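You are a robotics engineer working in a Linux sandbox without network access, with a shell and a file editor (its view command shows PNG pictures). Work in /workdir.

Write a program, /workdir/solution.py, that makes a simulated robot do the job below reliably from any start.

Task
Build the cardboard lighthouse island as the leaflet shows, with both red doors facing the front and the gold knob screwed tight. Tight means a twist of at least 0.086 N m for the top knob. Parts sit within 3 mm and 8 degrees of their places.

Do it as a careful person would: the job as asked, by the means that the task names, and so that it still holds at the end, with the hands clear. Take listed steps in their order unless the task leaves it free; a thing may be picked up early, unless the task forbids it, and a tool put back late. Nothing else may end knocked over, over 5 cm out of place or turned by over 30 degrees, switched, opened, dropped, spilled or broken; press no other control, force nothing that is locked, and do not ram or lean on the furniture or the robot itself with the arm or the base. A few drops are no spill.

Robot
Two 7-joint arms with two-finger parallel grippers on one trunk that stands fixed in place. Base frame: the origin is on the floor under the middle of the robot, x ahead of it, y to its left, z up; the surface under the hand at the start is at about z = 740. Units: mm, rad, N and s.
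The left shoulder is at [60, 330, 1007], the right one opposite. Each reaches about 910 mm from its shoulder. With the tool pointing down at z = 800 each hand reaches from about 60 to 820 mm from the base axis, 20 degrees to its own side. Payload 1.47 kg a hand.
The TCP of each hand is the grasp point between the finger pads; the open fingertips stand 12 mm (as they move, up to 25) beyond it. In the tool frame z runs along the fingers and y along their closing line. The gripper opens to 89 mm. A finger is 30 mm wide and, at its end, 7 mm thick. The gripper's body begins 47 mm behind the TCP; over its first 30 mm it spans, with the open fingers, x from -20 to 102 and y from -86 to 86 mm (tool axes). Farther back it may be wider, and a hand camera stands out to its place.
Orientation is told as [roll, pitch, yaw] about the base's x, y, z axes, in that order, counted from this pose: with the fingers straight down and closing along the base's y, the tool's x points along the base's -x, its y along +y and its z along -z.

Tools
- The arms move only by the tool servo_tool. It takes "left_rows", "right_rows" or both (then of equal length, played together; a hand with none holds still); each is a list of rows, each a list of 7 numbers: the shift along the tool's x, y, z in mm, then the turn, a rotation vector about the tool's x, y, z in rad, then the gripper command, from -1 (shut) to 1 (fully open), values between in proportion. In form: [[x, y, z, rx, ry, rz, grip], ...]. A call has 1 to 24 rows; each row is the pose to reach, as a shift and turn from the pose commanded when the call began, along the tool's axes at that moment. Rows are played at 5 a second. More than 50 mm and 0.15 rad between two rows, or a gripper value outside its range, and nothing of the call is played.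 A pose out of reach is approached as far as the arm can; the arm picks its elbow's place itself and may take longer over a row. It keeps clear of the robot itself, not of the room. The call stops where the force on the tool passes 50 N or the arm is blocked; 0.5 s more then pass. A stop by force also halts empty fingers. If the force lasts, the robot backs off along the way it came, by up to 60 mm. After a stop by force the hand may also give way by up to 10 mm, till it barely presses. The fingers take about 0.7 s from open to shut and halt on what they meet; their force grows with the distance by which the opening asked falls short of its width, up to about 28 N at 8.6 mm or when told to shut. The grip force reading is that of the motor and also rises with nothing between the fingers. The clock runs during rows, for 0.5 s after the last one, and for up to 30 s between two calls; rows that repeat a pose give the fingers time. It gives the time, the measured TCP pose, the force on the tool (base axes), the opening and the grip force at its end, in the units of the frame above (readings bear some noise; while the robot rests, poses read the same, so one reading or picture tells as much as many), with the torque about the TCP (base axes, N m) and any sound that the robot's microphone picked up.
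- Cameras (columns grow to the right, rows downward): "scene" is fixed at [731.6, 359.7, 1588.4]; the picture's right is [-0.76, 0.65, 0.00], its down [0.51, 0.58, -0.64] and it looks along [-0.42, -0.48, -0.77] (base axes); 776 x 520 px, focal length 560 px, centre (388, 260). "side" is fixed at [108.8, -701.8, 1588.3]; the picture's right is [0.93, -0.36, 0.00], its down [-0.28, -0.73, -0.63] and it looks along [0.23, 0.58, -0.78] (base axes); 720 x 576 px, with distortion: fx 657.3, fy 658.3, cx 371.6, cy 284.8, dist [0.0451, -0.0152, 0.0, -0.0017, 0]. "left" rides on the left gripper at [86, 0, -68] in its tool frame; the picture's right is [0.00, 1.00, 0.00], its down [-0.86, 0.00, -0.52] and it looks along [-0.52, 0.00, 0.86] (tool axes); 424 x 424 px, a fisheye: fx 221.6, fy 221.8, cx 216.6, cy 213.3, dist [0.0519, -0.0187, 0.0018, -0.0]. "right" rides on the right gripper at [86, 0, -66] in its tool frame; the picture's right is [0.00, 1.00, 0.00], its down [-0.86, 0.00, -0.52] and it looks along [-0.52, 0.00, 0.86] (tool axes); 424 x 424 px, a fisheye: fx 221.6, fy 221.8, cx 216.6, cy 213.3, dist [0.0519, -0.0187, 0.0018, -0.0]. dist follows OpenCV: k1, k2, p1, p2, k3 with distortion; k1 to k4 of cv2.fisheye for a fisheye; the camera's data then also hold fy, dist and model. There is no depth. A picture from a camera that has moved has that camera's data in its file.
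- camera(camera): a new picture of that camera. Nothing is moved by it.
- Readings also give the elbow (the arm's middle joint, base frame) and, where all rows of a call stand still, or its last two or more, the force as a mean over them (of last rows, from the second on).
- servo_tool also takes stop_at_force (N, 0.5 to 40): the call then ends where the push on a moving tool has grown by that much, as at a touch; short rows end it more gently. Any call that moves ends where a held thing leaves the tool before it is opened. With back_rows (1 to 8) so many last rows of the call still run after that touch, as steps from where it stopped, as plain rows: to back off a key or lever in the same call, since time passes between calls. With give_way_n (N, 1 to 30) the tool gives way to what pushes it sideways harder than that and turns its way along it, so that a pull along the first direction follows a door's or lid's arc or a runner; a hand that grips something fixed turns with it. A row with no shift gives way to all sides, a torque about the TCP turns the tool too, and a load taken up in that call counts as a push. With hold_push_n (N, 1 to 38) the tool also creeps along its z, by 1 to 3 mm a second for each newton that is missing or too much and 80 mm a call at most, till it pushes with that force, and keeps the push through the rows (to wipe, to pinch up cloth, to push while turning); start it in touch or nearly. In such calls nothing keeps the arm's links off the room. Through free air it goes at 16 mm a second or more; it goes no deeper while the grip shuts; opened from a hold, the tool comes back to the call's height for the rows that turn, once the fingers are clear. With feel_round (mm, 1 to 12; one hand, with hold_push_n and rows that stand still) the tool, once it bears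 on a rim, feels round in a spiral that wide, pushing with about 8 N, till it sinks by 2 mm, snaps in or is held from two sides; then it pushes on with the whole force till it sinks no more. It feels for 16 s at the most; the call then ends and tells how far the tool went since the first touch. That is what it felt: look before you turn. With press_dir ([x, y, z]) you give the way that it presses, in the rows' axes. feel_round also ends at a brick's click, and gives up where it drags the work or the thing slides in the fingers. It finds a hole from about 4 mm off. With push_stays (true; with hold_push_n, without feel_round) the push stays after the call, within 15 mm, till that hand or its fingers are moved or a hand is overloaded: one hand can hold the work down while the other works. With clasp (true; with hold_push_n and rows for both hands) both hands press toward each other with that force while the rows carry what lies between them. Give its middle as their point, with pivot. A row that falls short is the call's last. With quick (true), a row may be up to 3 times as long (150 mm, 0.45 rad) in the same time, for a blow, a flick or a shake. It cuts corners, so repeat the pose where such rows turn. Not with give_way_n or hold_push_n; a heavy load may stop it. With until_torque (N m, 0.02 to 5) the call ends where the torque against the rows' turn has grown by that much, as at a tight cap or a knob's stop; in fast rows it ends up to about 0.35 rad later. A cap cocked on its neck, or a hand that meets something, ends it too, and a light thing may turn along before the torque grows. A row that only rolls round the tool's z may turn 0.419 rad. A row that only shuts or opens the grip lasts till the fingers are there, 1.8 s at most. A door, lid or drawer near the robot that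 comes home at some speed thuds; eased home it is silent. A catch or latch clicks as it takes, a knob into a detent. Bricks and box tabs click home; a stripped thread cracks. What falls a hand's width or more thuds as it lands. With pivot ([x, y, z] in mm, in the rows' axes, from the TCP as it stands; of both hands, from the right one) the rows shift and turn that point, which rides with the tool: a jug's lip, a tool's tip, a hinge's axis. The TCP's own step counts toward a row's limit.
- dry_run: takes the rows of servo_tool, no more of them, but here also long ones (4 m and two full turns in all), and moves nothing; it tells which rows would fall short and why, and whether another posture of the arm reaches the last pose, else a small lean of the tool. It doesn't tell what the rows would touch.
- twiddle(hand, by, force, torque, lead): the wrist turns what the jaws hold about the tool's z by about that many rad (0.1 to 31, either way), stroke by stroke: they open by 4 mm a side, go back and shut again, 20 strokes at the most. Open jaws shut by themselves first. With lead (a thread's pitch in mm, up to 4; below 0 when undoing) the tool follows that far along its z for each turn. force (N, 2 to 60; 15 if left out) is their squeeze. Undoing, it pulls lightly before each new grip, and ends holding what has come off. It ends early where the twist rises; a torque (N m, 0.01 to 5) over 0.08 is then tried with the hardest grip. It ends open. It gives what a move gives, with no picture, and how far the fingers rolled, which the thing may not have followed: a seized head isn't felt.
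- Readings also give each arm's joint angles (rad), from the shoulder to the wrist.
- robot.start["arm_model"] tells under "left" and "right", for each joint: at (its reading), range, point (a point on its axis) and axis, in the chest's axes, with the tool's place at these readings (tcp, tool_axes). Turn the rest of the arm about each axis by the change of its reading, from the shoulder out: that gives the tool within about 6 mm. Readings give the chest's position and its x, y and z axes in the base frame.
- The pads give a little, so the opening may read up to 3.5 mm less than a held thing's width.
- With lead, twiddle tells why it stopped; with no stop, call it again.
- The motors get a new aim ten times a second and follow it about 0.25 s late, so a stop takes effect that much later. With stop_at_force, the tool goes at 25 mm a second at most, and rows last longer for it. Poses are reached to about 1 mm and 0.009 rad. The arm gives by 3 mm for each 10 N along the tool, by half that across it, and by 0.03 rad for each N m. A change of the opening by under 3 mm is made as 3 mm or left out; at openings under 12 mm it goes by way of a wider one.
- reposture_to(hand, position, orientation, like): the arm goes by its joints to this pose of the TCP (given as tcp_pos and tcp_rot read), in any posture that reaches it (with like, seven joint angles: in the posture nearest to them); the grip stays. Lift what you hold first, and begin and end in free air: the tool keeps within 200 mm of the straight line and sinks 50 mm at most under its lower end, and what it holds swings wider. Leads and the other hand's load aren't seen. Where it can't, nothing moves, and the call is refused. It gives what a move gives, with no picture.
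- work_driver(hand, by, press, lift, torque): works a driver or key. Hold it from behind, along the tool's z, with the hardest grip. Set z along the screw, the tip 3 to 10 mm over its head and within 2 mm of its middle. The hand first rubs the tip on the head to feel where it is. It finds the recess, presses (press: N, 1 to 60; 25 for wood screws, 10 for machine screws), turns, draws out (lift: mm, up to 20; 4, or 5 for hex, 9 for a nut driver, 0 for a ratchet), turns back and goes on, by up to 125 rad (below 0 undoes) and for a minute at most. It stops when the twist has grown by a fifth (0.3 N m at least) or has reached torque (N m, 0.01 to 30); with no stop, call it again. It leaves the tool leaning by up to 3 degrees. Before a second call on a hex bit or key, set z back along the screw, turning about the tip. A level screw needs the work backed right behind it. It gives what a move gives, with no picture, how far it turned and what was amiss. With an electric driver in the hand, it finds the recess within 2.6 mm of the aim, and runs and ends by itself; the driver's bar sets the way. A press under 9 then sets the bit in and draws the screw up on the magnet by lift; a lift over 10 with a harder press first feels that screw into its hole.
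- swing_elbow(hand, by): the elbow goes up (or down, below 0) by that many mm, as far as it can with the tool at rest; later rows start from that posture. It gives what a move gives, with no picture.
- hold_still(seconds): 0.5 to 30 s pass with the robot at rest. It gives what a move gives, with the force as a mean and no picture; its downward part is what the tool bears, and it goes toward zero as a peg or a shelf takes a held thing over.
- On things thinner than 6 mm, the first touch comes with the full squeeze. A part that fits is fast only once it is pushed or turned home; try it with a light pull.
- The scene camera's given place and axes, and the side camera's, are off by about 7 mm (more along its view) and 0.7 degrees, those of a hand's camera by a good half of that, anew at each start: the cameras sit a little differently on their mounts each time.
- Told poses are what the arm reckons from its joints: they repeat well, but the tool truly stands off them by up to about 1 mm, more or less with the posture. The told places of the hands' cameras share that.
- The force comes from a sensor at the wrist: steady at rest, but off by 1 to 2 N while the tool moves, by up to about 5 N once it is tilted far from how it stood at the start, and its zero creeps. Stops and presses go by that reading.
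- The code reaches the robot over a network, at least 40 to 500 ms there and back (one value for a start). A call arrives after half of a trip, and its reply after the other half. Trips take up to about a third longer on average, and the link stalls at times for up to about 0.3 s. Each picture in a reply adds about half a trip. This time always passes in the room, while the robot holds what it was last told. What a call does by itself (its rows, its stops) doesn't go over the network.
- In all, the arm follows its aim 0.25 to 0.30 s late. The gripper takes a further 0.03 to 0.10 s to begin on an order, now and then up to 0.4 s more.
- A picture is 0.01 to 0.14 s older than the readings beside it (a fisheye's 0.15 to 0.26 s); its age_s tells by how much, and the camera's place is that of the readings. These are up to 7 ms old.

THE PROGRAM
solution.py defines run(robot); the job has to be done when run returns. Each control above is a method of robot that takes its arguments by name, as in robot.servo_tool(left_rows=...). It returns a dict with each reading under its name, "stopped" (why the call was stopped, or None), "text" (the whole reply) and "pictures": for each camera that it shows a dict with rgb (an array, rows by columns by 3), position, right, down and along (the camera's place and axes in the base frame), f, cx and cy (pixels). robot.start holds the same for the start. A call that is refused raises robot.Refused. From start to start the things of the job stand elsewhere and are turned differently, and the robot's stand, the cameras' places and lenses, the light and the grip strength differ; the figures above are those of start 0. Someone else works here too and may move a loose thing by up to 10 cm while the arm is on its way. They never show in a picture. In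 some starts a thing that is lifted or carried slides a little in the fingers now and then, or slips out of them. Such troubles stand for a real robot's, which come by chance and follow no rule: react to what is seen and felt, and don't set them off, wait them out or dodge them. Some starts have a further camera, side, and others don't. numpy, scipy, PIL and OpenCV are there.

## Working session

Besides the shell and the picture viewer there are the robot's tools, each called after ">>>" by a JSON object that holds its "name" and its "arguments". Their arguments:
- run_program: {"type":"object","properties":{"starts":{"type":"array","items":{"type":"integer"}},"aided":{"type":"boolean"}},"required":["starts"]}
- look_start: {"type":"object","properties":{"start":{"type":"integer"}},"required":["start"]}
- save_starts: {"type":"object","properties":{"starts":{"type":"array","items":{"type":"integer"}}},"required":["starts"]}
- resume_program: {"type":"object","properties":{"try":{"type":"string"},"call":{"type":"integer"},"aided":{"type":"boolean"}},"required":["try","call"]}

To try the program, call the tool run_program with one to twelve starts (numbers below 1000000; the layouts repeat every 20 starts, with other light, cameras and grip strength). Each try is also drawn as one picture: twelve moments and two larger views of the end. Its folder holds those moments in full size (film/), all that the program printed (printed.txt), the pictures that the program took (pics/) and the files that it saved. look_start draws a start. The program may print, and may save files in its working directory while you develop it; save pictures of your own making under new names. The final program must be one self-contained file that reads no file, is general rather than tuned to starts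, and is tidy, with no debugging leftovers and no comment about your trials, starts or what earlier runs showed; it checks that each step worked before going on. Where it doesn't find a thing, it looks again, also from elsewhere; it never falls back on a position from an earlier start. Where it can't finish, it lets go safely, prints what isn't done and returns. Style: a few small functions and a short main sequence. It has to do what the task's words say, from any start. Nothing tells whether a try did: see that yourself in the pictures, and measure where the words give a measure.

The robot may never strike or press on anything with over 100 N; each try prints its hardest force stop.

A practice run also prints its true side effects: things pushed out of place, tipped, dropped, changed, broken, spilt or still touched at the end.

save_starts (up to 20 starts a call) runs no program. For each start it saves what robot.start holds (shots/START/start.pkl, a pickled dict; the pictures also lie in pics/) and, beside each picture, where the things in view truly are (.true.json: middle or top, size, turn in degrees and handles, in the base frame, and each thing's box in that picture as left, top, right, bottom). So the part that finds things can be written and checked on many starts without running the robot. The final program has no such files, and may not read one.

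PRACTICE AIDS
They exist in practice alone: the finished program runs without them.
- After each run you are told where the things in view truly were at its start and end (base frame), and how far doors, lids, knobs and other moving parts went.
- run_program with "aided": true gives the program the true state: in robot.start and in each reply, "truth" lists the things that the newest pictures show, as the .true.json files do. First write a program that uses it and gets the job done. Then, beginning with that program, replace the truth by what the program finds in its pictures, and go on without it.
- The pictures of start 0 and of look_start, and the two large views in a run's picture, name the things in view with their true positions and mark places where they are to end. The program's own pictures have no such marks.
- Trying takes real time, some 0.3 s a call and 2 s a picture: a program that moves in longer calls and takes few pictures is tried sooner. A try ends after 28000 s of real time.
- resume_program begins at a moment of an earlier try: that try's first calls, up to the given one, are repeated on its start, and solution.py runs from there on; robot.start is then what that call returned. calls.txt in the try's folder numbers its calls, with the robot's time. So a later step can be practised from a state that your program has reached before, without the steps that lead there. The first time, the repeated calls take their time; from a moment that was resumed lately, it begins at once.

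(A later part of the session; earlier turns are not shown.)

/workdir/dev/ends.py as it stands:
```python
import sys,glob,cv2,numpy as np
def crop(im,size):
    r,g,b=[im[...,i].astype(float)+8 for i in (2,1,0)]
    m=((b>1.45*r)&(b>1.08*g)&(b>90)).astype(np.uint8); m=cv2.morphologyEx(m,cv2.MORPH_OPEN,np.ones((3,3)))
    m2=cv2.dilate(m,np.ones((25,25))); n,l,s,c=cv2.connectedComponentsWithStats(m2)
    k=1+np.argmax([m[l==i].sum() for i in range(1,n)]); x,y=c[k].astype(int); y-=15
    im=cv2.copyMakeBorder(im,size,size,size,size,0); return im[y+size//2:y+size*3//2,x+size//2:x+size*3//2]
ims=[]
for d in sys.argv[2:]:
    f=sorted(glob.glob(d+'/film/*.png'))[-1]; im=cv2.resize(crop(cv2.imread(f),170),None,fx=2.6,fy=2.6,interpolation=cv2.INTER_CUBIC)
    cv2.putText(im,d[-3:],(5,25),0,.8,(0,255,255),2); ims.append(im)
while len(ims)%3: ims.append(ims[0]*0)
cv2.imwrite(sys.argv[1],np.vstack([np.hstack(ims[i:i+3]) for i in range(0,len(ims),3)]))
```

>>> {"name": "run_program", "arguments": {"starts": [204,212,213,214,215,216,217,218,219,221,226,231]}}

```text
start 204: the program ran to its end; ended at 1848 s after 805 calls; force stops 0; side effects: none; picture: runs/041_start204/film.png
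truly, at the start (base frame, mm): tower foot middle [467.0, 208.0, 759.0], turned 162.0 degrees; large white drum middle [512.0, 314.0, 757.0], turned 74.0 degrees; large red drum middle [353.0, -166.0, 757.0], turned -58.0 degrees; middle white drum middle [373.0, -68.0, 757.0], turned -85.0 degrees; middle red drum middle [378.0, 154.0, 757.0], turned 119.0 degrees; small white drum middle [662.0, 265.0, 757.0], turned -7.0 degrees; small red drum middle [325.0, -375.0, 753.0], turned 34.0 degrees; gallery disc middle [388.0, 311.0, 755.0], turned -17.0 degrees; lantern drum middle [436.0, -298.0, 759.0], turned 84.0 degrees; tower roof middle [540.0, 185.0, 757.0], turned -90.0 degrees; cottage middle [455.0, -227.0, 761.0], turned 2.0 degrees; cottage roof middle [565.0, -261.0, 757.0], turned 178.0 degrees; chimney pot middle [593.0, 324.0, 757.0], turned -6.0 degrees; chimney pot middle [640.0, -78.0, 757.0], turned 121.0 degrees; fir tree middle [699.0, -246.0, 777.0], turned -168.0 degrees; fir tree middle [717.0, -341.0, 777.0], turned -7.0 degrees
truly, at the end (base frame, mm): tower foot middle [549.0, 59.0, 791.0], turned -91.0 degrees; large white drum middle [549.0, 59.0, 809.0], turned 43.0 degrees; large red drum middle [549.0, 59.0, 825.0], turned -35.0 degrees; middle white drum middle [549.0, 59.0, 841.0], turned -61.0 degrees; middle red drum middle [549.0, 59.0, 857.0], turned 142.0 degrees; small white drum middle [549.0, 59.0, 873.0], turned -31.0 degrees; small red drum middle [549.0, 59.0, 889.0], turned 158.0 degrees; gallery disc middle [549.0, 59.0, 903.0], turned -45.0 degrees; lantern drum middle [549.0, 59.0, 919.0], turned 143.0 degrees; tower roof middle [549.0, 59.0, 937.0], turned -73.0 degrees; cottage middle [569.0, -39.0, 793.0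], turned -91.0 degrees; cottage roof middle [568.0, -40.0, 813.0], turned 89.0 degrees; chimney pot middle [569.0, -54.0, 829.0], turned -97.0 degrees; chimney pot middle [570.0, -24.0, 829.0], turned -71.0 degrees; fir tree middle [492.0, 16.0, 797.0], turned 81.0 degrees; fir tree middle [510.0, -38.0, 797.0], turned 15.0 degrees
Trouble with the small white drum: the small white drum is no longer where it was.
Trouble with the gold knob: the gold knob slipped out.
Trouble with the gold knob: the gold knob is not at its place.
Trouble with the gold knob: the gold knob is not at its place.
Trouble with the gold knob: the gold knob slipped out.
Trouble with the gold knob: the fingers did not close on the gold knob.
Trouble with the gold knob: the gold knob is not at its place.
Trouble with the gold knob: the gold knob had to be drawn into the open.
Trouble with the gold knob: the fingers did not close on the gold knob.
Trouble with the gold knob: the left hand didn't arrive (stopped in row 3 (left hand): the held thing left the tool; the commanded pose is now the measured one).
Trouble with the cottage: the cottage slipped out.
The lighthouse island is built.

start 212: the program ran to its end; ended at 1162 s after 482 calls; force stops 0; side effects: none; picture: runs/041_start212/film.png
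truly, at the start (base frame, mm): tower foot middle [547.0, 51.0, 759.0], turned -94.0 degrees; large white drum middle [540.0, 135.0, 757.0], turned -90.0 degrees; large red drum middle [383.0, -317.0, 757.0], turned -14.0 degrees; middle white drum middle [565.0, -326.0, 757.0], turned -4.0 degrees; middle red drum middle [368.0, 70.0, 757.0], turned -148.0 degrees; small white drum middle [632.0, 115.0, 757.0], turned -38.0 degrees; small red drum middle [485.0, -522.0, 754.0], turned 78.0 degrees; gallery disc middle [364.0, 169.0, 755.0], turned 7.0 degrees; lantern drum middle [324.0, -411.0, 759.0], turned -156.0 degrees; tower roof middle [470.0, 141.0, 757.0], turned -60.0 degrees; cottage middle [482.0, -335.0, 761.0], turned 67.0 degrees; cottage roof middle [482.0, -440.0, 757.0], turned -178.0 degrees; chimney pot middle [599.0, 187.0, 757.0], turned -7.0 degrees; chimney pot middle [352.0, -232.0, 757.0], turned 54.0 degrees; fir tree middle [555.0, -376.0, 765.0], turned -57.0 degrees; fir tree middle [367.0, -497.0, 777.0], turned -163.0 degrees
truly, at the end (base frame, mm): tower foot middle [551.0, -92.0, 791.0], turned -91.0 degrees; large white drum middle [552.0, -92.0, 809.0], turned -111.0 degrees; large red drum middle [551.0, -92.0, 825.0], turned 28.0 degrees; middle white drum middle [551.0, -92.0, 841.0], turned 114.0 degrees; middle red drum middle [552.0, -92.0, 857.0], turned 157.0 degrees; small white drum middle [551.0, -92.0, 873.0], turned -69.0 degrees; small red drum middle [551.0, -92.0, 889.0], turned -132.0 degrees; gallery disc middle [552.0, -92.0, 903.0], turned -8.0 degrees; lantern drum middle [552.0, -92.0, 919.0], turned -115.0 degrees; tower roof middle [552.0, -92.0, 937.0], turned -89.0 degrees; cottage middle [571.0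, -191.0, 793.0], turned -92.0 degrees; cottage roof middle [570.0, -190.0, 813.0], turned 88.0 degrees; chimney pot middle [571.0, -205.0, 829.0], turned -48.0 degrees; chimney pot middle [571.0, -175.0, 829.0], turned -93.0 degrees; fir tree middle [494.0, -134.0, 797.0], turned 82.0 degrees; fir tree middle [513.0, -188.0, 797.0], turned -127.0 degrees
The lighthouse island is built.

start 213: the program ran to its end; ended at 1193 s after 507 calls; force stops 0; side effects: none; picture: runs/041_start213/film.png
truly, at the start (base frame, mm): tower foot middle [408.0, 98.0, 759.0], turned 77.0 degrees; large white drum middle [490.0, 185.0, 757.0], turned -90.0 degrees; large red drum middle [278.0, -295.0, 757.0], turned -77.0 degrees; middle white drum middle [490.0, -295.0, 757.0], turned -90.0 degrees; middle red drum middle [363.0, 239.0, 757.0], turned 98.0 degrees; small white drum middle [405.0, 185.0, 757.0], turned -90.0 degrees; small red drum middle [405.0, -359.0, 757.0], turned 47.0 degrees; gallery disc middle [297.0, 150.0, 755.0], turned -4.0 degrees; lantern drum middle [292.0, -439.0, 759.0], turned -179.0 degrees; tower roof middle [513.0, 74.0, 757.0], turned 75.0 degrees; cottage middle [429.0, -277.0, 761.0], turned -67.0 degrees; cottage roof middle [385.0, -474.0, 755.0], turned 50.0 degrees; chimney pot middle [532.0, 236.0, 757.0], turned -117.0 degrees; chimney pot middle [298.0, -197.0, 757.0], turned -42.0 degrees; fir tree middle [604.0, -221.0, 765.0], turned -138.0 degrees; fir tree middle [478.0, -421.0, 777.0], turned 178.0 degrees
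truly, at the end (base frame, mm): tower foot middle [496.0, -40.0, 791.0], turned -89.0 degrees; large white drum middle [496.0, -41.0, 809.0], turned -137.0 degrees; large red drum middle [496.0, -41.0, 825.0], turned -16.0 degrees; middle white drum middle [496.0, -40.0, 841.0], turned -2.0 degrees; middle red drum middle [496.0, -40.0, 857.0], turned 60.0 degrees; small white drum middle [496.0, -40.0, 873.0], turned -105.0 degrees; small red drum middle [496.0, -40.0, 889.0], turned 120.0 degrees; gallery disc middle [497.0, -41.0, 903.0], turned -4.0 degrees; lantern drum middle [497.0, -41.0, 919.0], turned -129.0 degrees; tower roof middle [497.0, -40.0, 937.0], turned 63.0 degrees; cottage middle [519.0, -139.0, 793.0], turned -90.0 degrees; cottage roof middle [519.0, -139.0, 813.0], turned -90.0 degrees; chimney pot middle [519.0, -154.0, 829.0], turned -175.0 degrees; chimney pot middle [518.0, -124.0, 829.0], turned 65.0 degrees; fir tree middle [441.0, -85.0, 797.0], turned 87.0 degrees; fir tree middle [461.0, -139.0, 797.0], turned -155.0 degrees
Trouble with the middle white drum: the middle white drum is no longer where it was.
The lighthouse island is built.

start 214: the program ran to its end; ended at 1306 s after 559 calls; force stops 0; side effects: none; picture: runs/041_start214/film.png
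truly, at the start (base frame, mm): tower foot middle [505.0, 140.0, 759.0], turned -20.0 degrees; large white drum middle [622.0, 114.0, 757.0], turned 87.0 degrees; large red drum middle [374.0, -232.0, 757.0], turned -99.0 degrees; middle white drum middle [607.0, -231.0, 757.0], turned 43.0 degrees; middle red drum middle [420.0, 135.0, 757.0], turned -90.0 degrees; small white drum middle [400.0, 69.0, 757.0], turned 50.0 degrees; small red drum middle [582.0, -419.0, 756.0], turned -13.0 degrees; gallery disc middle [413.0, 209.0, 755.0], turned -173.0 degrees; lantern drum middle [546.0, -340.0, 759.0], turned -6.0 degrees; tower roof middle [519.0, 272.0, 757.0], turned -162.0 degrees; cottage middle [467.0, -278.0, 761.0], turned 161.0 degrees; cottage roof middle [508.0, -406.0, 757.0], turned -7.0 degrees; chimney pot middle [567.0, 179.0, 757.0], turned 48.0 degrees; chimney pot middle [420.0, -145.0, 757.0], turned -90.0 degrees; fir tree middle [675.0, -250.0, 783.0], turned -90.0 degrees; fir tree middle [626.0, -352.0, 777.0], turned 106.0 degrees
truly, at the end (base frame, mm): tower foot middle [598.0, 7.0, 791.0], turned -90.0 degrees; large white drum middle [598.0, 7.0, 809.0], turned 135.0 degrees; large red drum middle [598.0, 7.0, 825.0], turned -32.0 degrees; middle white drum middle [598.0, 7.0, 841.0], turned 123.0 degrees; middle red drum middle [598.0, 7.0, 857.0], turned -121.0 degrees; small white drum middle [598.0, 7.0, 873.0], turned 62.0 degrees; small red drum middle [598.0, 7.0, 889.0], turned 178.0 degrees; gallery disc middle [598.0, 7.0, 903.0], turned 174.0 degrees; lantern drum middle [598.0, 7.0, 919.0], turned 26.0 degrees; tower roof middle [598.0, 7.0, 937.0], turned 179.0 degrees; cottage middle [619.0, -91.0, 793.0],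 turned -91.0 degrees; cottage roof middle [619.0, -91.0, 813.0], turned -91.0 degrees; chimney pot middle [619.0, -106.0, 829.0], turned 16.0 degrees; chimney pot middle [619.0, -76.0, 829.0], turned 13.0 degrees; fir tree middle [542.0, -37.0, 797.0], turned -139.0 degrees; fir tree middle [561.0, -90.0, 797.0], turned -147.0 degrees
Trouble with the middle red drum: the middle red drum is no longer where it was.
Trouble with the cottage roof: the cottage roof slipped out.
Trouble with the fir tree: the fir tree slipped out.
The lighthouse island is built.

start 215: the program ran to its end; ended at 1320 s after 512 calls; force stops 0; side effects: none; picture: runs/041_start215/film.png
truly, at the start (base frame, mm): tower foot middle [505.0, 190.0, 759.0], turned -20.0 degrees; large white drum middle [606.0, 307.0, 757.0], turned 110.0 degrees; large red drum middle [432.0, -173.0, 757.0], turned -173.0 degrees; middle white drum middle [590.0, -195.0, 757.0], turned -90.0 degrees; middle red drum middle [395.0, 164.0, 757.0], turned -87.0 degrees; small white drum middle [478.0, 323.0, 757.0], turned -175.0 degrees; small red drum middle [492.0, -371.0, 755.0], turned 80.0 degrees; gallery disc middle [420.0, 285.0, 755.0], turned -90.0 degrees; lantern drum middle [393.0, -262.0, 759.0], turned 7.0 degrees; tower roof middle [602.0, 201.0, 757.0], turned 175.0 degrees; cottage middle [505.0, -200.0, 761.0], turned -110.0 degrees; cottage roof middle [606.0, -272.0, 757.0], turned -128.0 degrees; chimney pot middle [693.0, 124.0, 757.0], turned 148.0 degrees; chimney pot middle [381.0, -97.0, 757.0], turned -124.0 degrees; fir tree middle [657.0, -153.0, 766.0], turned 62.0 degrees; fir tree middle [498.0, -265.0, 777.0], turned 13.0 degrees
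truly, at the end (base frame, mm): tower foot middle [599.0, 61.0, 791.0], turned -90.0 degrees; large white drum middle [599.0, 61.0, 809.0], turned 94.0 degrees; large red drum middle [600.0, 61.0, 825.0], turned -102.0 degrees; middle white drum middle [600.0, 61.0, 841.0], turned -45.0 degrees; middle red drum middle [600.0, 60.0, 857.0], turned -155.0 degrees; small white drum middle [600.0, 61.0, 873.0], turned 162.0 degrees; small red drum middle [600.0, 61.0, 889.0], turned -159.0 degrees; gallery disc middle [600.0, 60.0, 903.0], turned -106.0 degrees; lantern drum middle [600.0, 61.0, 919.0], turned 33.0 degrees; tower roof middle [600.0, 61.0, 937.0], turned 157.0 degrees; cottage middle [622.0, -37.0, 793.0], turned -90.0 degrees; cottage roof middle [621.0, -37.0, 813.0], turned 91.0 degrees; chimney pot middle [621.0, -23.0, 829.0], turned -59.0 degrees; chimney pot middle [622.0, -52.0, 829.0], turned -120.0 degrees; fir tree middle [543.0, 16.0, 797.0], turned -30.0 degrees; fir tree middle [563.0, -37.0, 797.0], turned 17.0 degrees
The lighthouse island is built.

start 216: the program ran to its end; ended at 1694 s after 607 calls; force stops 0; side effects: none; picture: runs/041_start216/film.png
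truly, at the start (base frame, mm): tower foot middle [505.0, 140.0, 759.0], turned -20.0 degrees; large white drum middle [701.0, 287.0, 757.0], turned 3.0 degrees; large red drum middle [382.0, -94.0, 757.0], turned 15.0 degrees; middle white drum middle [566.0, -226.0, 757.0], turned 176.0 degrees; middle red drum middle [410.0, 171.0, 757.0], turned -4.0 degrees; small white drum middle [497.0, 218.0, 757.0], turned 161.0 degrees; small red drum middle [426.0, -365.0, 757.0], turned 41.0 degrees; gallery disc middle [420.0, 235.0, 755.0], turned -90.0 degrees; lantern drum middle [557.0, -428.0, 755.0], turned 28.0 degrees; tower roof middle [398.0, 93.0, 757.0], turned -133.0 degrees; cottage middle [482.0, -221.0, 761.0], turned 0.0 degrees; cottage roof middle [748.0, -320.0, 757.0], turned 171.0 degrees; chimney pot middle [644.0, 221.0, 757.0], turned -132.0 degrees; chimney pot middle [411.0, -169.0, 757.0], turned -31.0 degrees; fir tree middle [638.0, -219.0, 777.0], turned 103.0 degrees; fir tree middle [732.0, -377.0, 777.0], turned 80.0 degrees
truly, at the end (base frame, mm): tower foot middle [596.0, 7.0, 791.0], turned -90.0 degrees; large white drum middle [595.0, 8.0, 809.0], turned -36.0 degrees; large red drum middle [595.0, 8.0, 825.0], turned 59.0 degrees; middle white drum middle [596.0, 8.0, 841.0], turned -168.0 degrees; middle red drum middle [596.0, 8.0, 857.0], turned -13.0 degrees; small white drum middle [596.0, 7.0, 873.0], turned 142.0 degrees; small red drum middle [595.0, 7.0, 889.0], turned 74.0 degrees; gallery disc middle [596.0, 7.0, 903.0], turned -105.0 degrees; lantern drum middle [595.0, 7.0, 919.0], turned -145.0 degrees; tower roof middle [596.0, 7.0, 937.0], turned -127.0 degrees; cottage middle [618.0, -90.0, 793.0], turned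 -90.0 degrees; cottage roof middle [618.0, -90.0, 813.0], turned -90.0 degrees; chimney pot middle [618.0, -106.0, 829.0], turned -165.0 degrees; chimney pot middle [618.0, -75.0, 829.0], turned 0.0 degrees; fir tree middle [539.0, -37.0, 797.0], turned -163.0 degrees; fir tree middle [560.0, -91.0, 797.0], turned 47.0 degrees
Trouble with the lantern drum: the lantern drum slipped out.
Trouble with the sail: the sail slipped out.
Trouble with the fir tree: the fir tree slipped out.
Trouble with the fir tree: the fir tree slipped out.
The lighthouse island is built.

start 217: the program ran to its end; ended at 1562 s after 564 calls; force stops 0; side effects: none; picture: runs/041_start217/film.png
truly, at the start (base frame, mm): tower foot middle [440.0, 210.0, 759.0], turned 171.0 degrees; large white drum middle [462.0, 333.0, 757.0], turned 104.0 degrees; large red drum middle [327.0, -222.0, 757.0], turned -164.0 degrees; middle white drum middle [546.0, -170.0, 757.0], turned -99.0 degrees; middle red drum middle [561.0, 176.0, 757.0], turned -26.0 degrees; small white drum middle [621.0, 311.0, 757.0], turned 71.0 degrees; small red drum middle [455.0, -295.0, 757.0], turned -90.0 degrees; gallery disc middle [357.0, 292.0, 755.0], turned 55.0 degrees; lantern drum middle [541.0, -348.0, 759.0], turned 176.0 degrees; tower roof middle [625.0, 174.0, 757.0], turned -2.0 degrees; cottage middle [458.0, -215.0, 761.0], turned -81.0 degrees; cottage roof middle [440.0, -371.0, 755.0], turned -4.0 degrees; chimney pot middle [631.0, 90.0, 757.0], turned 89.0 degrees; chimney pot middle [369.0, -160.0, 757.0], turned 75.0 degrees; fir tree middle [625.0, -200.0, 783.0], turned -90.0 degrees; fir tree middle [689.0, -298.0, 777.0], turned 50.0 degrees
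truly, at the end (base frame, mm): tower foot middle [547.0, 58.0, 791.0], turned -91.0 degrees; large white drum middle [547.0, 59.0, 809.0], turned 72.0 degrees; large red drum middle [547.0, 58.0, 825.0], turned -125.0 degrees; middle white drum middle [547.0, 59.0, 841.0], turned -62.0 degrees; middle red drum middle [547.0, 59.0, 857.0], turned -17.0 degrees; small white drum middle [548.0, 59.0, 873.0], turned 53.0 degrees; small red drum middle [547.0, 59.0, 889.0], turned 13.0 degrees; gallery disc middle [547.0, 59.0, 903.0], turned 38.0 degrees; lantern drum middle [547.0, 59.0, 919.0], turned -133.0 degrees; tower roof middle [547.0, 59.0, 937.0], turned -78.0 degrees; cottage middle [566.0, -39.0, 793.0], turned -92.0 degrees; cottage roof middle [566.0, -39.0, 813.0], turned -92.0 degrees; chimney pot middle [567.0, -25.0, 829.0], turned -174.0 degrees; chimney pot middle [566.0, -55.0, 829.0], turned 131.0 degrees; fir tree middle [490.0, 16.0, 797.0], turned 114.0 degrees; fir tree middle [508.0, -38.0, 797.0], turned 58.0 degrees
Trouble with the chimney pot: the chimney pot had to be drawn into the open.
Trouble with the chimney pot: the chimney pot had to be drawn into the open.
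The lighthouse island is built.

start 218: the program ran to its end; ended at 1434 s after 575 calls; force stops 0; side effects: none; picture: runs/041_start218/film.png
truly, at the start (base frame, mm): tower foot middle [505.0, 90.0, 759.0], turned -20.0 degrees; large white drum middle [611.0, 211.0, 757.0], turned -55.0 degrees; large red drum middle [376.0, -268.0, 757.0], turned -153.0 degrees; middle white drum middle [590.0, -295.0, 757.0], turned -90.0 degrees; middle red drum middle [420.0, 85.0, 757.0], turned -90.0 degrees; small white drum middle [505.0, 185.0, 757.0], turned -90.0 degrees; small red drum middle [679.0, -477.0, 753.0], turned -167.0 degrees; gallery disc middle [398.0, 182.0, 755.0], turned -164.0 degrees; lantern drum middle [452.0, -463.0, 759.0], turned -166.0 degrees; tower roof middle [606.0, 69.0, 757.0], turned 42.0 degrees; cottage middle [489.0, -318.0, 761.0], turned -53.0 degrees; cottage roof middle [576.0, -414.0, 757.0], turned 62.0 degrees; chimney pot middle [670.0, 148.0, 757.0], turned 123.0 degrees; chimney pot middle [445.0, -187.0, 757.0], turned -117.0 degrees; fir tree middle [675.0, -300.0, 783.0], turned -90.0 degrees; fir tree middle [751.0, -469.0, 768.0], turned 95.0 degrees
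truly, at the end (base frame, mm): tower foot middle [597.0, -41.0, 791.0], turned -90.0 degrees; large white drum middle [597.0, -41.0, 809.0], turned -68.0 degrees; large red drum middle [597.0, -41.0, 825.0], turned -71.0 degrees; middle white drum middle [597.0, -41.0, 841.0], turned 19.0 degrees; middle red drum middle [597.0, -41.0, 857.0], turned -143.0 degrees; small white drum middle [597.0, -41.0, 873.0], turned -107.0 degrees; small red drum middle [597.0, -41.0, 889.0], turned -46.0 degrees; gallery disc middle [597.0, -41.0, 903.0], turned -163.0 degrees; lantern drum middle [597.0, -40.0, 919.0], turned 36.0 degrees; tower roof middle [597.0, -41.0, 937.0], turned 70.0 degrees; cottage middle [619.0, -139.0, 793.0], turned -90.0 degrees; cottage roof middle [619.0, -139.0, 813.0], turned -90.0 degrees; chimney pot middle [619.0, -154.0, 829.0], turned 61.0 degrees; chimney pot middle [619.0, -124.0, 829.0], turned 159.0 degrees; fir tree middle [541.0, -85.0, 797.0], turned -138.0 degrees; fir tree middle [561.0, -139.0, 797.0], turned 114.0 degrees
Trouble with the lantern drum: the lantern drum slipped out.
Trouble with the sail: the sail slipped out.
Trouble with the sail: the sail had to be drawn into the open.
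The lighthouse island is built.

start 219: the program ran to its end; ended at 1394 s after 570 calls; force stops 0; side effects: none; picture: runs/041_start219/film.png
truly, at the start (base frame, mm): tower foot middle [455.0, 190.0, 759.0], turned -20.0 degrees; large white drum middle [603.0, 334.0, 757.0], turned 63.0 degrees; large red drum middle [392.0, -243.0, 757.0], turned -53.0 degrees; middle white drum middle [540.0, -195.0, 757.0], turned -90.0 degrees; middle red drum middle [358.0, 147.0, 757.0], turned -14.0 degrees; small white drum middle [619.0, 258.0, 757.0], turned 91.0 degrees; small red drum middle [681.0, -290.0, 757.0], turned -14.0 degrees; gallery disc middle [347.0, 250.0, 755.0], turned 16.0 degrees; lantern drum middle [495.0, -373.0, 756.0], turned -44.0 degrees; tower roof middle [540.0, 185.0, 757.0], turned -90.0 degrees; cottage middle [470.0, -181.0, 761.0], turned 26.0 degrees; cottage roof middle [366.0, -344.0, 757.0], turned 117.0 degrees; chimney pot middle [465.0, 331.0, 757.0], turned 7.0 degrees; chimney pot middle [389.0, -72.0, 757.0], turned -138.0 degrees; fir tree middle [625.0, -200.0, 783.0], turned -90.0 degrees; fir tree middle [476.0, -314.0, 777.0], turned -15.0 degrees
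truly, at the end (base frame, mm): tower foot middle [547.0, 61.0, 791.0], turned -90.0 degrees; large white drum middle [546.0, 61.0, 809.0], turned -78.0 degrees; large red drum middle [546.0, 62.0, 825.0], turned -2.0 degrees; middle white drum middle [547.0, 62.0, 841.0], turned -31.0 degrees; middle red drum middle [547.0, 61.0, 857.0], turned 19.0 degrees; small white drum middle [547.0, 61.0, 873.0], turned 83.0 degrees; small red drum middle [546.0, 61.0, 889.0], turned 77.0 degrees; gallery disc middle [547.0, 61.0, 903.0], turned -13.0 degrees; lantern drum middle [546.0, 61.0, 919.0], turned 75.0 degrees; tower roof middle [546.0, 61.0, 937.0], turned -105.0 degrees; cottage middle [570.0, -36.0, 793.0], turned -89.0 degrees; cottage roof middle [569.0, -37.0, 813.0], turned 91.0 degrees; chimney pot middle [570.0, -52.0, 829.0], turned -64.0 degrees; chimney pot middle [569.0, -21.0, 829.0], turned 71.0 degrees; fir tree middle [491.0, 17.0, 797.0], turned 117.0 degrees; fir tree middle [511.0, -37.0, 797.0], turned 2.0 degrees
Trouble with the large white drum: the large white drum slipped out.
Trouble with the sail: the sail slipped out.
Trouble with the cottage roof: the cottage roof slipped out.
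The lighthouse island is built.

start 221: the program ran to its end; ended at 1299 s after 552 calls; force stops 0; side effects: none; picture: runs/041_start221/film.png
truly, at the start (base frame, mm): tower foot middle [555.0, 90.0, 759.0], turned -20.0 degrees; large white drum middle [633.0, 227.0, 757.0], turned 21.0 degrees; large red drum middle [479.0, -328.0, 757.0], turned -77.0 degrees; middle white drum middle [663.0, -317.0, 757.0], turned 89.0 degrees; middle red drum middle [455.0, 95.0, 757.0], turned 35.0 degrees; small white drum middle [560.0, 221.0, 757.0], turned -16.0 degrees; small red drum middle [473.0, -473.0, 754.0], turned 3.0 degrees; gallery disc middle [449.0, 185.0, 755.0], turned 135.0 degrees; lantern drum middle [445.0, -419.0, 759.0], turned 167.0 degrees; tower roof middle [640.0, 85.0, 757.0], turned -90.0 degrees; cottage middle [546.0, -320.0, 761.0], turned 7.0 degrees; cottage roof middle [611.0, -445.0, 757.0], turned 94.0 degrees; chimney pot middle [758.0, 154.0, 757.0], turned -58.0 degrees; chimney pot middle [450.0, -213.0, 757.0], turned -2.0 degrees; fir tree middle [794.0, -354.0, 777.0], turned 5.0 degrees; fir tree middle [799.0, -430.0, 777.0], turned -163.0 degrees
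truly, at the end (base frame, mm): tower foot middle [642.0, -39.0, 791.0], turned -88.0 degrees; large white drum middle [642.0, -39.0, 809.0], turned 27.0 degrees; large red drum middle [642.0, -39.0, 825.0], turned 31.0 degrees; middle white drum middle [642.0, -39.0, 841.0], turned 165.0 degrees; middle red drum middle [642.0, -39.0, 857.0], turned -14.0 degrees; small white drum middle [642.0, -39.0, 873.0], turned -23.0 degrees; small red drum middle [642.0, -39.0, 889.0], turned 109.0 degrees; gallery disc middle [642.0, -39.0, 903.0], turned 131.0 degrees; lantern drum middle [642.0, -39.0, 919.0], turned -156.0 degrees; tower roof middle [642.0, -39.0, 937.0], turned -102.0 degrees; cottage middle [667.0, -137.0, 793.0], turned -88.0 degrees; cottage roof middle [667.0, -137.0, 813.0], turned 92.0 degrees; chimney pot middle [668.0, -152.0, 829.0], turned -71.0 degrees; chimney pot middle [667.0, -122.0, 829.0], turned -165.0 degrees; fir tree middle [587.0, -85.0, 797.0], turned -91.0 degrees; fir tree middle [609.0, -139.0, 797.0], turned -125.0 degrees
Trouble with the sail: the sail slipped out.
Trouble with the fir tree: the fir tree slipped out.
The lighthouse island is built.

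start 226: the program ran to its end; ended at 1308 s after 583 calls; force stops 0; side effects: none; picture: runs/041_start226/film.png
truly, at the start (base frame, mm): tower foot middle [555.0, 140.0, 759.0], turned -20.0 degrees; large white drum middle [650.0, 214.0, 757.0], turned 152.0 degrees; large red drum middle [460.0, -212.0, 757.0], turned -78.0 degrees; middle white drum middle [642.0, -279.0, 757.0], turned 68.0 degrees; middle red drum middle [459.0, 167.0, 757.0], turned 48.0 degrees; small white drum middle [574.0, 232.0, 757.0], turned -152.0 degrees; small red drum middle [445.0, -391.0, 757.0], turned 117.0 degrees; gallery disc middle [480.0, 268.0, 755.0], turned 127.0 degrees; lantern drum middle [541.0, -406.0, 759.0], turned -154.0 degrees; tower roof middle [640.0, 135.0, 757.0], turned -90.0 degrees; cottage middle [573.0, -272.0, 761.0], turned 55.0 degrees; cottage roof middle [625.0, -413.0, 757.0], turned -41.0 degrees; chimney pot middle [741.0, 285.0, 757.0], turned 156.0 degrees; chimney pot middle [443.0, -149.0, 757.0], turned 19.0 degrees; fir tree middle [497.0, -288.0, 777.0], turned 55.0 degrees; fir tree middle [812.0, -376.0, 777.0], turned -115.0 degrees
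truly, at the end (base frame, mm): tower foot middle [648.0, 7.0, 791.0], turned -90.0 degrees; large white drum middle [648.0, 7.0, 809.0], turned 134.0 degrees; large red drum middle [649.0, 7.0, 825.0], turned -55.0 degrees; middle white drum middle [649.0, 7.0, 841.0], turned 133.0 degrees; middle red drum middle [649.0, 7.0, 857.0], turned 63.0 degrees; small white drum middle [649.0, 7.0, 873.0], turned -165.0 degrees; small red drum middle [649.0, 7.0, 889.0], turned 176.0 degrees; gallery disc middle [649.0, 7.0, 903.0], turned 131.0 degrees; lantern drum middle [649.0, 7.0, 919.0], turned -125.0 degrees; tower roof middle [649.0, 7.0, 937.0], turned -100.0 degrees; cottage middle [670.0, -91.0, 793.0], turned -90.0 degrees; cottage roof middle [670.0, -91.0, 813.0], turned 90.0 degrees; chimney pot middle [670.0, -106.0, 829.0], turned 120.0 degrees; chimney pot middle [669.0, -76.0, 829.0], turned 51.0 degrees; fir tree middle [592.0, -37.0, 797.0], turned -34.0 degrees; fir tree middle [612.0, -91.0, 797.0], turned -71.0 degrees
Trouble with the gallery disc: the gallery disc slipped out.
Trouble with the cottage roof: the cottage roof slipped out.
Trouble with the fir tree: the fir tree slipped out.
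The lighthouse island is built.

start 231: the program ran to its end; ended at 1479 s after 611 calls; force stops 0; side effects: none; picture: runs/041_start231/film.png
truly, at the start (base frame, mm): tower foot middle [418.0, 287.0, 759.0], turned -99.0 degrees; large white drum middle [490.0, 335.0, 757.0], turned -90.0 degrees; large red drum middle [279.0, -180.0, 757.0], turned -57.0 degrees; middle white drum middle [490.0, -145.0, 757.0], turned -90.0 degrees; middle red drum middle [315.0, 225.0, 757.0], turned 90.0 degrees; small white drum middle [422.0, 367.0, 757.0], turned -13.0 degrees; small red drum middle [380.0, -221.0, 757.0], turned -138.0 degrees; gallery disc middle [328.0, 347.0, 755.0], turned 135.0 degrees; lantern drum middle [409.0, -328.0, 755.0], turned 32.0 degrees; tower roof middle [551.0, 226.0, 757.0], turned 77.0 degrees; cottage middle [405.0, -150.0, 761.0], turned -110.0 degrees; cottage roof middle [290.0, -323.0, 755.0], turned -105.0 degrees; chimney pot middle [593.0, 141.0, 757.0], turned -81.0 degrees; chimney pot middle [350.0, -52.0, 757.0], turned -86.0 degrees; fir tree middle [584.0, -34.0, 765.0], turned 14.0 degrees; fir tree middle [529.0, -371.0, 756.0], turned -5.0 degrees
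truly, at the end (base frame, mm): tower foot middle [497.0, 109.0, 791.0], turned -89.0 degrees; large white drum middle [497.0, 109.0, 809.0], turned -112.0 degrees; large red drum middle [497.0, 109.0, 825.0], turned -19.0 degrees; middle white drum middle [497.0, 109.0, 841.0], turned -38.0 degrees; middle red drum middle [497.0, 109.0, 857.0], turned 74.0 degrees; small white drum middle [497.0, 109.0, 873.0], turned -44.0 degrees; small red drum middle [497.0, 109.0, 889.0], turned -91.0 degrees; gallery disc middle [497.0, 109.0, 903.0], turned 98.0 degrees; lantern drum middle [497.0, 109.0, 919.0], turned 169.0 degrees; tower roof middle [497.0, 109.0, 937.0], turned 93.0 degrees; cottage middle [519.0, 11.0, 793.0], turned -90.0 degrees; cottage roof middle [519.0, 11.0, 813.0], turned -89.0 degrees; chimney pot middle [518.0, -5.0, 829.0], turned 53.0 degrees; chimney pot middle [519.0, 26.0, 829.0], turned -178.0 degrees; fir tree middle [440.0, 65.0, 797.0], turned 53.0 degrees; fir tree middle [460.0, 10.0, 797.0], turned 123.0 degrees
Trouble with the fir tree: the fir tree is not at its place.
The lighthouse island is built.
```

```bash
cd /workdir/runs; awk '/^== gold/{p=1} /^== buoy/{p=0} p' 041_start204/log.txt | grep -v "again\|board" | cut -c1-175; awk '/^== cottage [0-9]/{p=1} /^== sail/{p=0} p' 041_start204/log.txt | grep -v "again\|board" | cut -c1-175
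```

```text
== gold knob 293 633
   plan None right cost 0.3 match 0.59 lean 0 wound 174 [ 0.  0. 36.] [370.4  -4.9 761.2] tilt 0
      grip 24.5 24.9 17.7 [0.1, 0.3, 1.0]
Trouble with the gold knob: the gold knob slipped out.
      new gold knob 0.57 [362.85  10.57 759.99] 68
      seated 0.09 [-0.15  0.22  6.56] [ 0.01 -0.2  -0.13]
   plan None left cost 2.9 match 0.55 lean 24 wound 174 [13.  0. 34.] [362.4  10.9 761.3] tilt 69
      grip 24.5 24.3 18.0 [0.3, -0.1, 0.1]
      held 0.48/0.54 [-1.5  0.4 -0.5  0.5 -8.6 -0.3] 24.3
      held 0.60/0.60 [ 0.1  0.   0.1  0.1  0.3 -0.1] 24.3
      push left 11.8 lowest 4.7 meets 10.6 [ 0.74 -0.5 ] [-0.2, 0.1, 3.9]
      held 0.63/0.63 [ 0.  -0.   0.   0.1  0.2 -0.1] 24.3
      stuck at 11.7 > 10.6 meets 10.6 [-2.51 -2.73]
      push left 10.9 lowest 4.7 meets 10.6 [-0.06  0.55] [-0.3, 0.1, 3.7]
      held 0.71/0.71 [-0.2  0.  -0.2 -0.1 -0.1  0. ] 24.3
      stuck at 11.5 > 10.6 meets 10.6 [-2.84 -1.42]
      push left 2.9 lowest 4.7 meets 10.6 [-0.03  0.82] [3.3, 3.3, 2.6]
      seated 0.05 [ 0.43 -0.65  2.31] [0.86 1.54 0.09]
      seated 0.08 [ 0.02 -0.69  5.39] [ 0.66 -0.13  0.43]
      seated 0.06 [-0.22 -1.08  3.29] [ 0.18 -0.38  0.28]
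      seated 0.05 [0.21 0.42 4.32] [ 0.1   0.38 -0.06]
Trouble with the gold knob: the gold knob is not at its place.
      new gold knob 0.61 [657.05  97.84 767.62] 151
      seated 0.06 [ 0.05 -0.07  5.76] [0.42 0.17 0.23]
   plan hand_over left cost 6.6 match 0.57 lean 53 wound 76 [-6.  0. 20.] [657.5  98.5 766.5] tilt 150
      grip 15.8 14.8 17.1 [0.2, -0.1, 0.4]
      held 0.63/0.65 [-0.1  0.6 -0.1  0.1 -8.6  0. ] 14.8
      offered 0.64 [ 1.83 -0.14 -3.14] [72, 50] 278 175
      grip 24.5 24.9 18.0 [-1.1, 0.6, 0.2]
      held 0.66/0.66 [-0.3  0.4 -0.2  0.3 -0.2  0. ] 24.9
      push left 8.5 lowest 4.7 meets 10.6 [0.69 0.62] [0.4, 0.4, 3.9]
      held 0.54/0.54 [-0.  -0.  -0.   0.   0.4  0. ] 24.9
      stuck at 8.4 > 6.8 meets 10.6 [0.14 0.14]
      seated 0.07 [-0.35 -0.1   3.53] [-0.34  0.71 -0.28]
      seated 0.07 [-0.04 -0.24  6.32] [0.57 0.03 0.15]
      seated 0.07 [0.5  0.59 6.04] [-0.52  0.58  0.04]
      seated 0.05 [-0.79 -0.6   5.04] [ 0.93 -0.1   0.08]
Trouble with the gold knob: the gold knob is not at its place.
      new gold knob 0.69 [646.97 180.16 765.86] 159
      seated 0.04 [-0.59 -0.03  4.7 ] [ 0.35 -0.1  -0.17]
   plan hand_over left cost 2.7 match 0.66 lean 44 wound 210 [-6.  0. 19.] [646.6 180.2 766. ] tilt 159
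      grip 15.8 14.8 17.6 [0.3, 0.3, 0.3]
Trouble with the gold knob: the gold knob slipped out.
      new gold knob 0.40 [481.56  -7.76 792.67] 29
      seated 0.08 [-0.62  1.1   2.28] [-0.44  0.32 -0.23]
      new gold knob 0.33 [480.48  -7.45 794.62] 30
   plan None left cost 0.7 match 0.33 lean 15 wound 215 [ 5.  0. 37.] [480.5  -7.5 794.6] tilt 30
      grip 24.5 21.3 23.7 [0.0, 0.4, 2.7]
Trouble with the gold knob: the fingers did not close on the gold knob.
      seated 0.08 [ 0.22 -0.53  5.28] [ 0.37  0.41 -0.41]
      new gold knob 0.29 [483.57  -7.21 793.2 ] 90
   plan None left cost 4.6 match 0.29 lean 60 wound 290 [ 0.  0. 35.] [483.6  -7.2 793.2] tilt 90
      grip 24.5 25.3 18.2 [0.3, -0.1, 0.2]
      held 0.36/0.36 [ 0.2  0.9  0.2 -0.   0.1  0. ] 25.3
      push left 5.1 lowest 4.7 meets 10.6 [0.11 0.16] [0.2, 0.0, 0.1]
      seated 0.05 [-0.24  0.07  2.91] [-0.13  0.05  0.11]
      seated 0.08 [0.45 0.7  3.15] [-0.52 -0.44  0.19]
      seated 0.05 [-0.32 -0.62  3.89] [-0.34 -0.5  -0.05]
      seated 0.05 [0.3  0.42 4.45] [ 0.24  0.64 -0.12]
Trouble with the gold knob: the gold knob is not at its place.
      new gold knob 0.68 [653.39  81.24 765.71] 158
      seated 0.07 [ 1.06 -0.18  3.33] [-0.74  0.17  0.06]
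   drag left [653.    81.42 803.57] [-13.52  32.65   0.  ] [ 0. -0.  0.]
Trouble with the gold knob: the gold knob had to be drawn into the open.
      new gold knob 0.33 [642.99 100.74 764.08] 180
      seated 0.07 [-0.19  0.6   7.55] [-1.03  0.4   0.44]
   plan hand_over left cost 4.3 match 0.47 lean 60 wound 150 [-6.  0. 19.] [643.3 101.  764.1] tilt 180
      grip 15.8 8.4 3.4 [0.3, -0.1, 8.0]
Trouble with the gold knob: the fingers did not close on the gold knob.
Trouble with the gold knob: the left hand didn't arrive (stopped in row 3 (left hand): the held thing left the tool; the commanded pose is now the measured one).
      seated 0.04 [0.2  0.26 4.5 ] [0.31 0.11 0.08]
      new gold knob 0.78 [641.22 103.83 760.69] 66
   plan None right cost 7.0 match 0.78 lean 23 wound 81 [ 4.  0. 36.] [641.2 103.8 760.7] tilt 66
      grip 24.5 23.6 19.3 [-0.2, -0.2, 0.8]
      held 0.50/0.50 [ 0.1  0.3  0.1 -0.  -0.1  0. ] 23.2
      push left 7.2 lowest 4.7 meets 10.6 [ 0.22 -0.32] [0.7, -1.5, 4.6]
      seated 0.69 [-0.04 -0.85  6.36] [ 0.33  0.58 -0.48]
      twiddle 12.0 gap 5.1 match 0.66 None [ 0.99 -0.89 32.43]
      twiddle 24.0 gap 1.9 match 0.65 None [-0.94 -0.2  30.79]
      twiddle 36.0 gap 0.6 match 0.66 None [-0.42  0.33 32.29]
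      twiddle 37.9 gap 0.5 match 0.73 the twist at the wrist rose to the torque asked for [-0.41 -0.85 33.84]
== cottage 616 1471
      red 0.55 0.46 -0.17
   plan None right cost 0.2 match 0.63 lean 0 wound 193 [ 0. -0. 29.] [ 454.6 -226.   761. ] tilt 0
      grip 34 33.6 11.3 [0.0, 0.7, 0.2]
Trouble with the cottage: the cottage slipped out.
      new cottage 0.59 [544.47 -80.23 792.99] 0
      seated 0.00 [-0.01 -0.16  0.92] [-0.24 -0.32 -1.26]
      red 0.57 0.4 -0.15
   plan None right cost 2.6 match 0.52 lean 15 wound 98 [ 6.  0. 38.] [544.5 -79.7 793. ] tilt 0
      grip 34 33.6 8.9 [0.2, 0.5, 0.4]
      held 0.79/0.79 [-0.   0.6 -0.1 -0.2 -0.7  0.3] 33.6
      push left 0.5 lowest -1.0 meets 51.6 [0.56 0.19] [-1.3, -0.2, 3.6]
      seated 0.78 [0.07 0.71 1.55] [-0.33  0.51  0.16]
      seated 0.51 [-0.32  0.19  1.5 ] [-0.16 -0.95 -0.29]
      red 0.7 0.66 -0.21
      door -0.3
```

```bash
cd /workdir/runs; awk '/^== fir/{p=1} /^== chim/{p=0} p' 041_start231/log.txt | grep -v "again\|board" | cut -c1-175; for f in 041_*/log.txt; do echo $f $(grep -c "plan hand_over" $f) $(grep -c "short\|refused" $f) $(grep offered $f | awk '{print $2}' | tr '\n' ' '); done; cd ..; python3 dev/ends.py /tmp/ends_a.png runs/041_start*; python3 -c "
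import cv2; im=cv2.imread('/tmp/ends_a.png'); cv2.imwrite('/tmp/ends_a.png',cv2.resize(im,None,fx=.8,fy=.8,interpolation=cv2.INTER_AREA))"
```

```text
== fir tree 431 1060
   plan hand_over left cost 2.9 match 0.48 lean 13 wound 66 [ 1.  0. 21.] [581.6 -35.9 763.9] tilt 114
      grip 6 6.1 27.0 [-0.7, -0.2, 0.4]
      held 0.55/0.56 [-1.1  0.5  0.2  0.   3.1 -0.2] 6.1
      offered 0.42 [ 0.24  0.6  -1.12] [45, 44] 132 156
      grip 32 31.2 9.0 [-2.5, 0.6, 0.0]
      held 0.36/0.36 [-0.1  1.3 -0.1  0.3 -0.5 -0.1] 30.8
      push left 11.4 lowest -0.9 meets 11.6 [ 0.29 -0.16] [-1.0, -1.1, 4.8]
      held 0.33/0.33 [-0.2 -0.2 -0.3  0.3  0.3 -0.1] 30.8
      stuck at 11.6 > 11.6 meets 11.6 [ 0.72 -0.63]
      push left 11.7 lowest -0.9 meets 11.6 [0.34 0.1 ] [1.0, -1.0, 3.7]
      held 0.35/0.35 [-0.1  0.1 -0.1  0.1  1.1 -0. ] 30.8
      stuck at 11.6 > 11.6 meets 11.6 [0.06 0.32]
      push left 11.1 lowest -0.9 meets 11.6 [0.44 0.27] [-0.6, -1.7, 5.5]
      held 0.31/0.31 [-0.2 -0.  -0.2 -0.   1.6  0. ] 30.8
      stuck at 11.5 > 11.6 meets 11.6 [0.84 0.2 ]
      push left 11.5 lowest -0.9 meets 11.6 [0.12 0.72] [-0.2, -1.2, 5.5]
      held 0.31/0.31 [ 0.   0.   0.  -0.   1.9  0. ] 30.8
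      stuck at 11.6 > 11.6 meets 11.6 [-0.37  1.89]
      push left 11.3 lowest -0.9 meets 11.6 [1.31 0.47] [0.3, -1.9, 5.1]
      held 0.29/0.29 [ 0.1  0.   0.1  0.4  0.4 -0.1] 30.8
      stuck at 11.4 > 11.6 meets 11.6 [0.   1.02]
      push left 11.0 lowest -0.9 meets 11.6 [2.08 0.26] [0.9, -0.4, 5.7]
      held 0.26/0.26 [-0.   0.  -0.   0.1 -0.5 -0. ] 30.4
      stuck at 10.9 > 11.6 meets 11.6 [ 0.63 -0.16]
      push left -0.1 lowest -0.9 meets 11.6 [2.31 0.34] [3.6, -0.2, 5.8]
      seated 0.08 [-0.29  0.47  4.12] [-2.01 -5.13 -0.01]
      seated 0.08 [0.36 0.21 1.13] [-0.53  0.73  0.28]
      seated 0.09 [0.14 0.07 1.07] [-0.74  0.79 -0.05]
      seated 0.09 [-0.2  -0.19  1.56] [ 0.32 -2.21 -0.29]
Trouble with the fir tree: the fir tree is not at its place.
      new chimney pot 0.51 [593.8  140.1  756.85] 0
      new fir tree 0.28 [472.3   62.85 795.89] 114
      seated 0.06 [0.09 0.08 1.04] [-0.92  1.14 -0.03]
      new fir tree 0.33 [472.18  62.52 795.89] 114
   plan hand_over left cost 1.2 match 0.33 lean 23 wound 203 [ 2.  0. 18.] [472.2  62.5 795.9] tilt 114
      grip 6 6.1 26.5 [-1.1, -0.4, 0.3]
      held 0.63/0.63 [-0.6  0.8 -0.4  0.3 -1.1 -0.6] 6.1
      offered 0.43 [ 0.37  1.02 -1.82] [60, 49] 132 155
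      grip 32 31.2 10.2 [-0.7, 1.0, -1.4]
      held 0.36/0.36 [-0.4  0.1 -0.4 -0.4  0.1  0.1] 30.8
      push left -0.4 lowest -0.6 meets 11.6 [1.15 0.36] [-0.4, -0.7, 3.7]
      seated 0.29 [ 0.75  0.22 -1.08] [-0.71  0.69 -0.06]
== fir tree 541 1308
   plan hand_over right cost 0.3 match 0.48 lean 8 wound 267 [ 2.  0. 14.] [ 528.9 -373.7  754.9] tilt 114
      grip 6 5.5 26.5 [-0.4, 0.7, -0.1]
      held 0.64/0.64 [ 0.2  0.6  0.1  0.1 -0.6 -0.1] 5.5
      offered 0.57 [-0.87 -1.26  1.12] [60, 54] 132 158
      grip 32 31.2 11.2 [-1.0, -0.8, 0.0]
      held 0.36/0.37 [-1.3  0.6  0.2  0.2 -1.3 -0. ] 30.8
      push left -0.3 lowest -1.0 meets 11.6 [ 0.33 -0.22] [-2.2, 0.6, 4.1]
      seated 0.15 [ 0.01 -0.17  0.95] [ 0.94 -1.2   0.06]
      seated 0.37 [-0.02 -0.37 -0.26] [-0.14 -0.2  -0.08]
041_start204/log.txt 3 0 0.64
041_start212/log.txt 1 0 0.57
041_start213/log.txt 1 0 0.69
041_start214/log.txt 1 0 0.47
041_start215/log.txt 0 0
041_start216/log.txt 2 0 0.25 0.57
041_start217/log.txt 0 0
041_start218/log.txt 1 0 0.23
041_start219/log.txt 1 0 0.28
041_start221/log.txt 1 0 0.30
041_start226/log.txt 1 0 0.63
041_start231/log.txt 3 0 0.42 0.43 0.57
```

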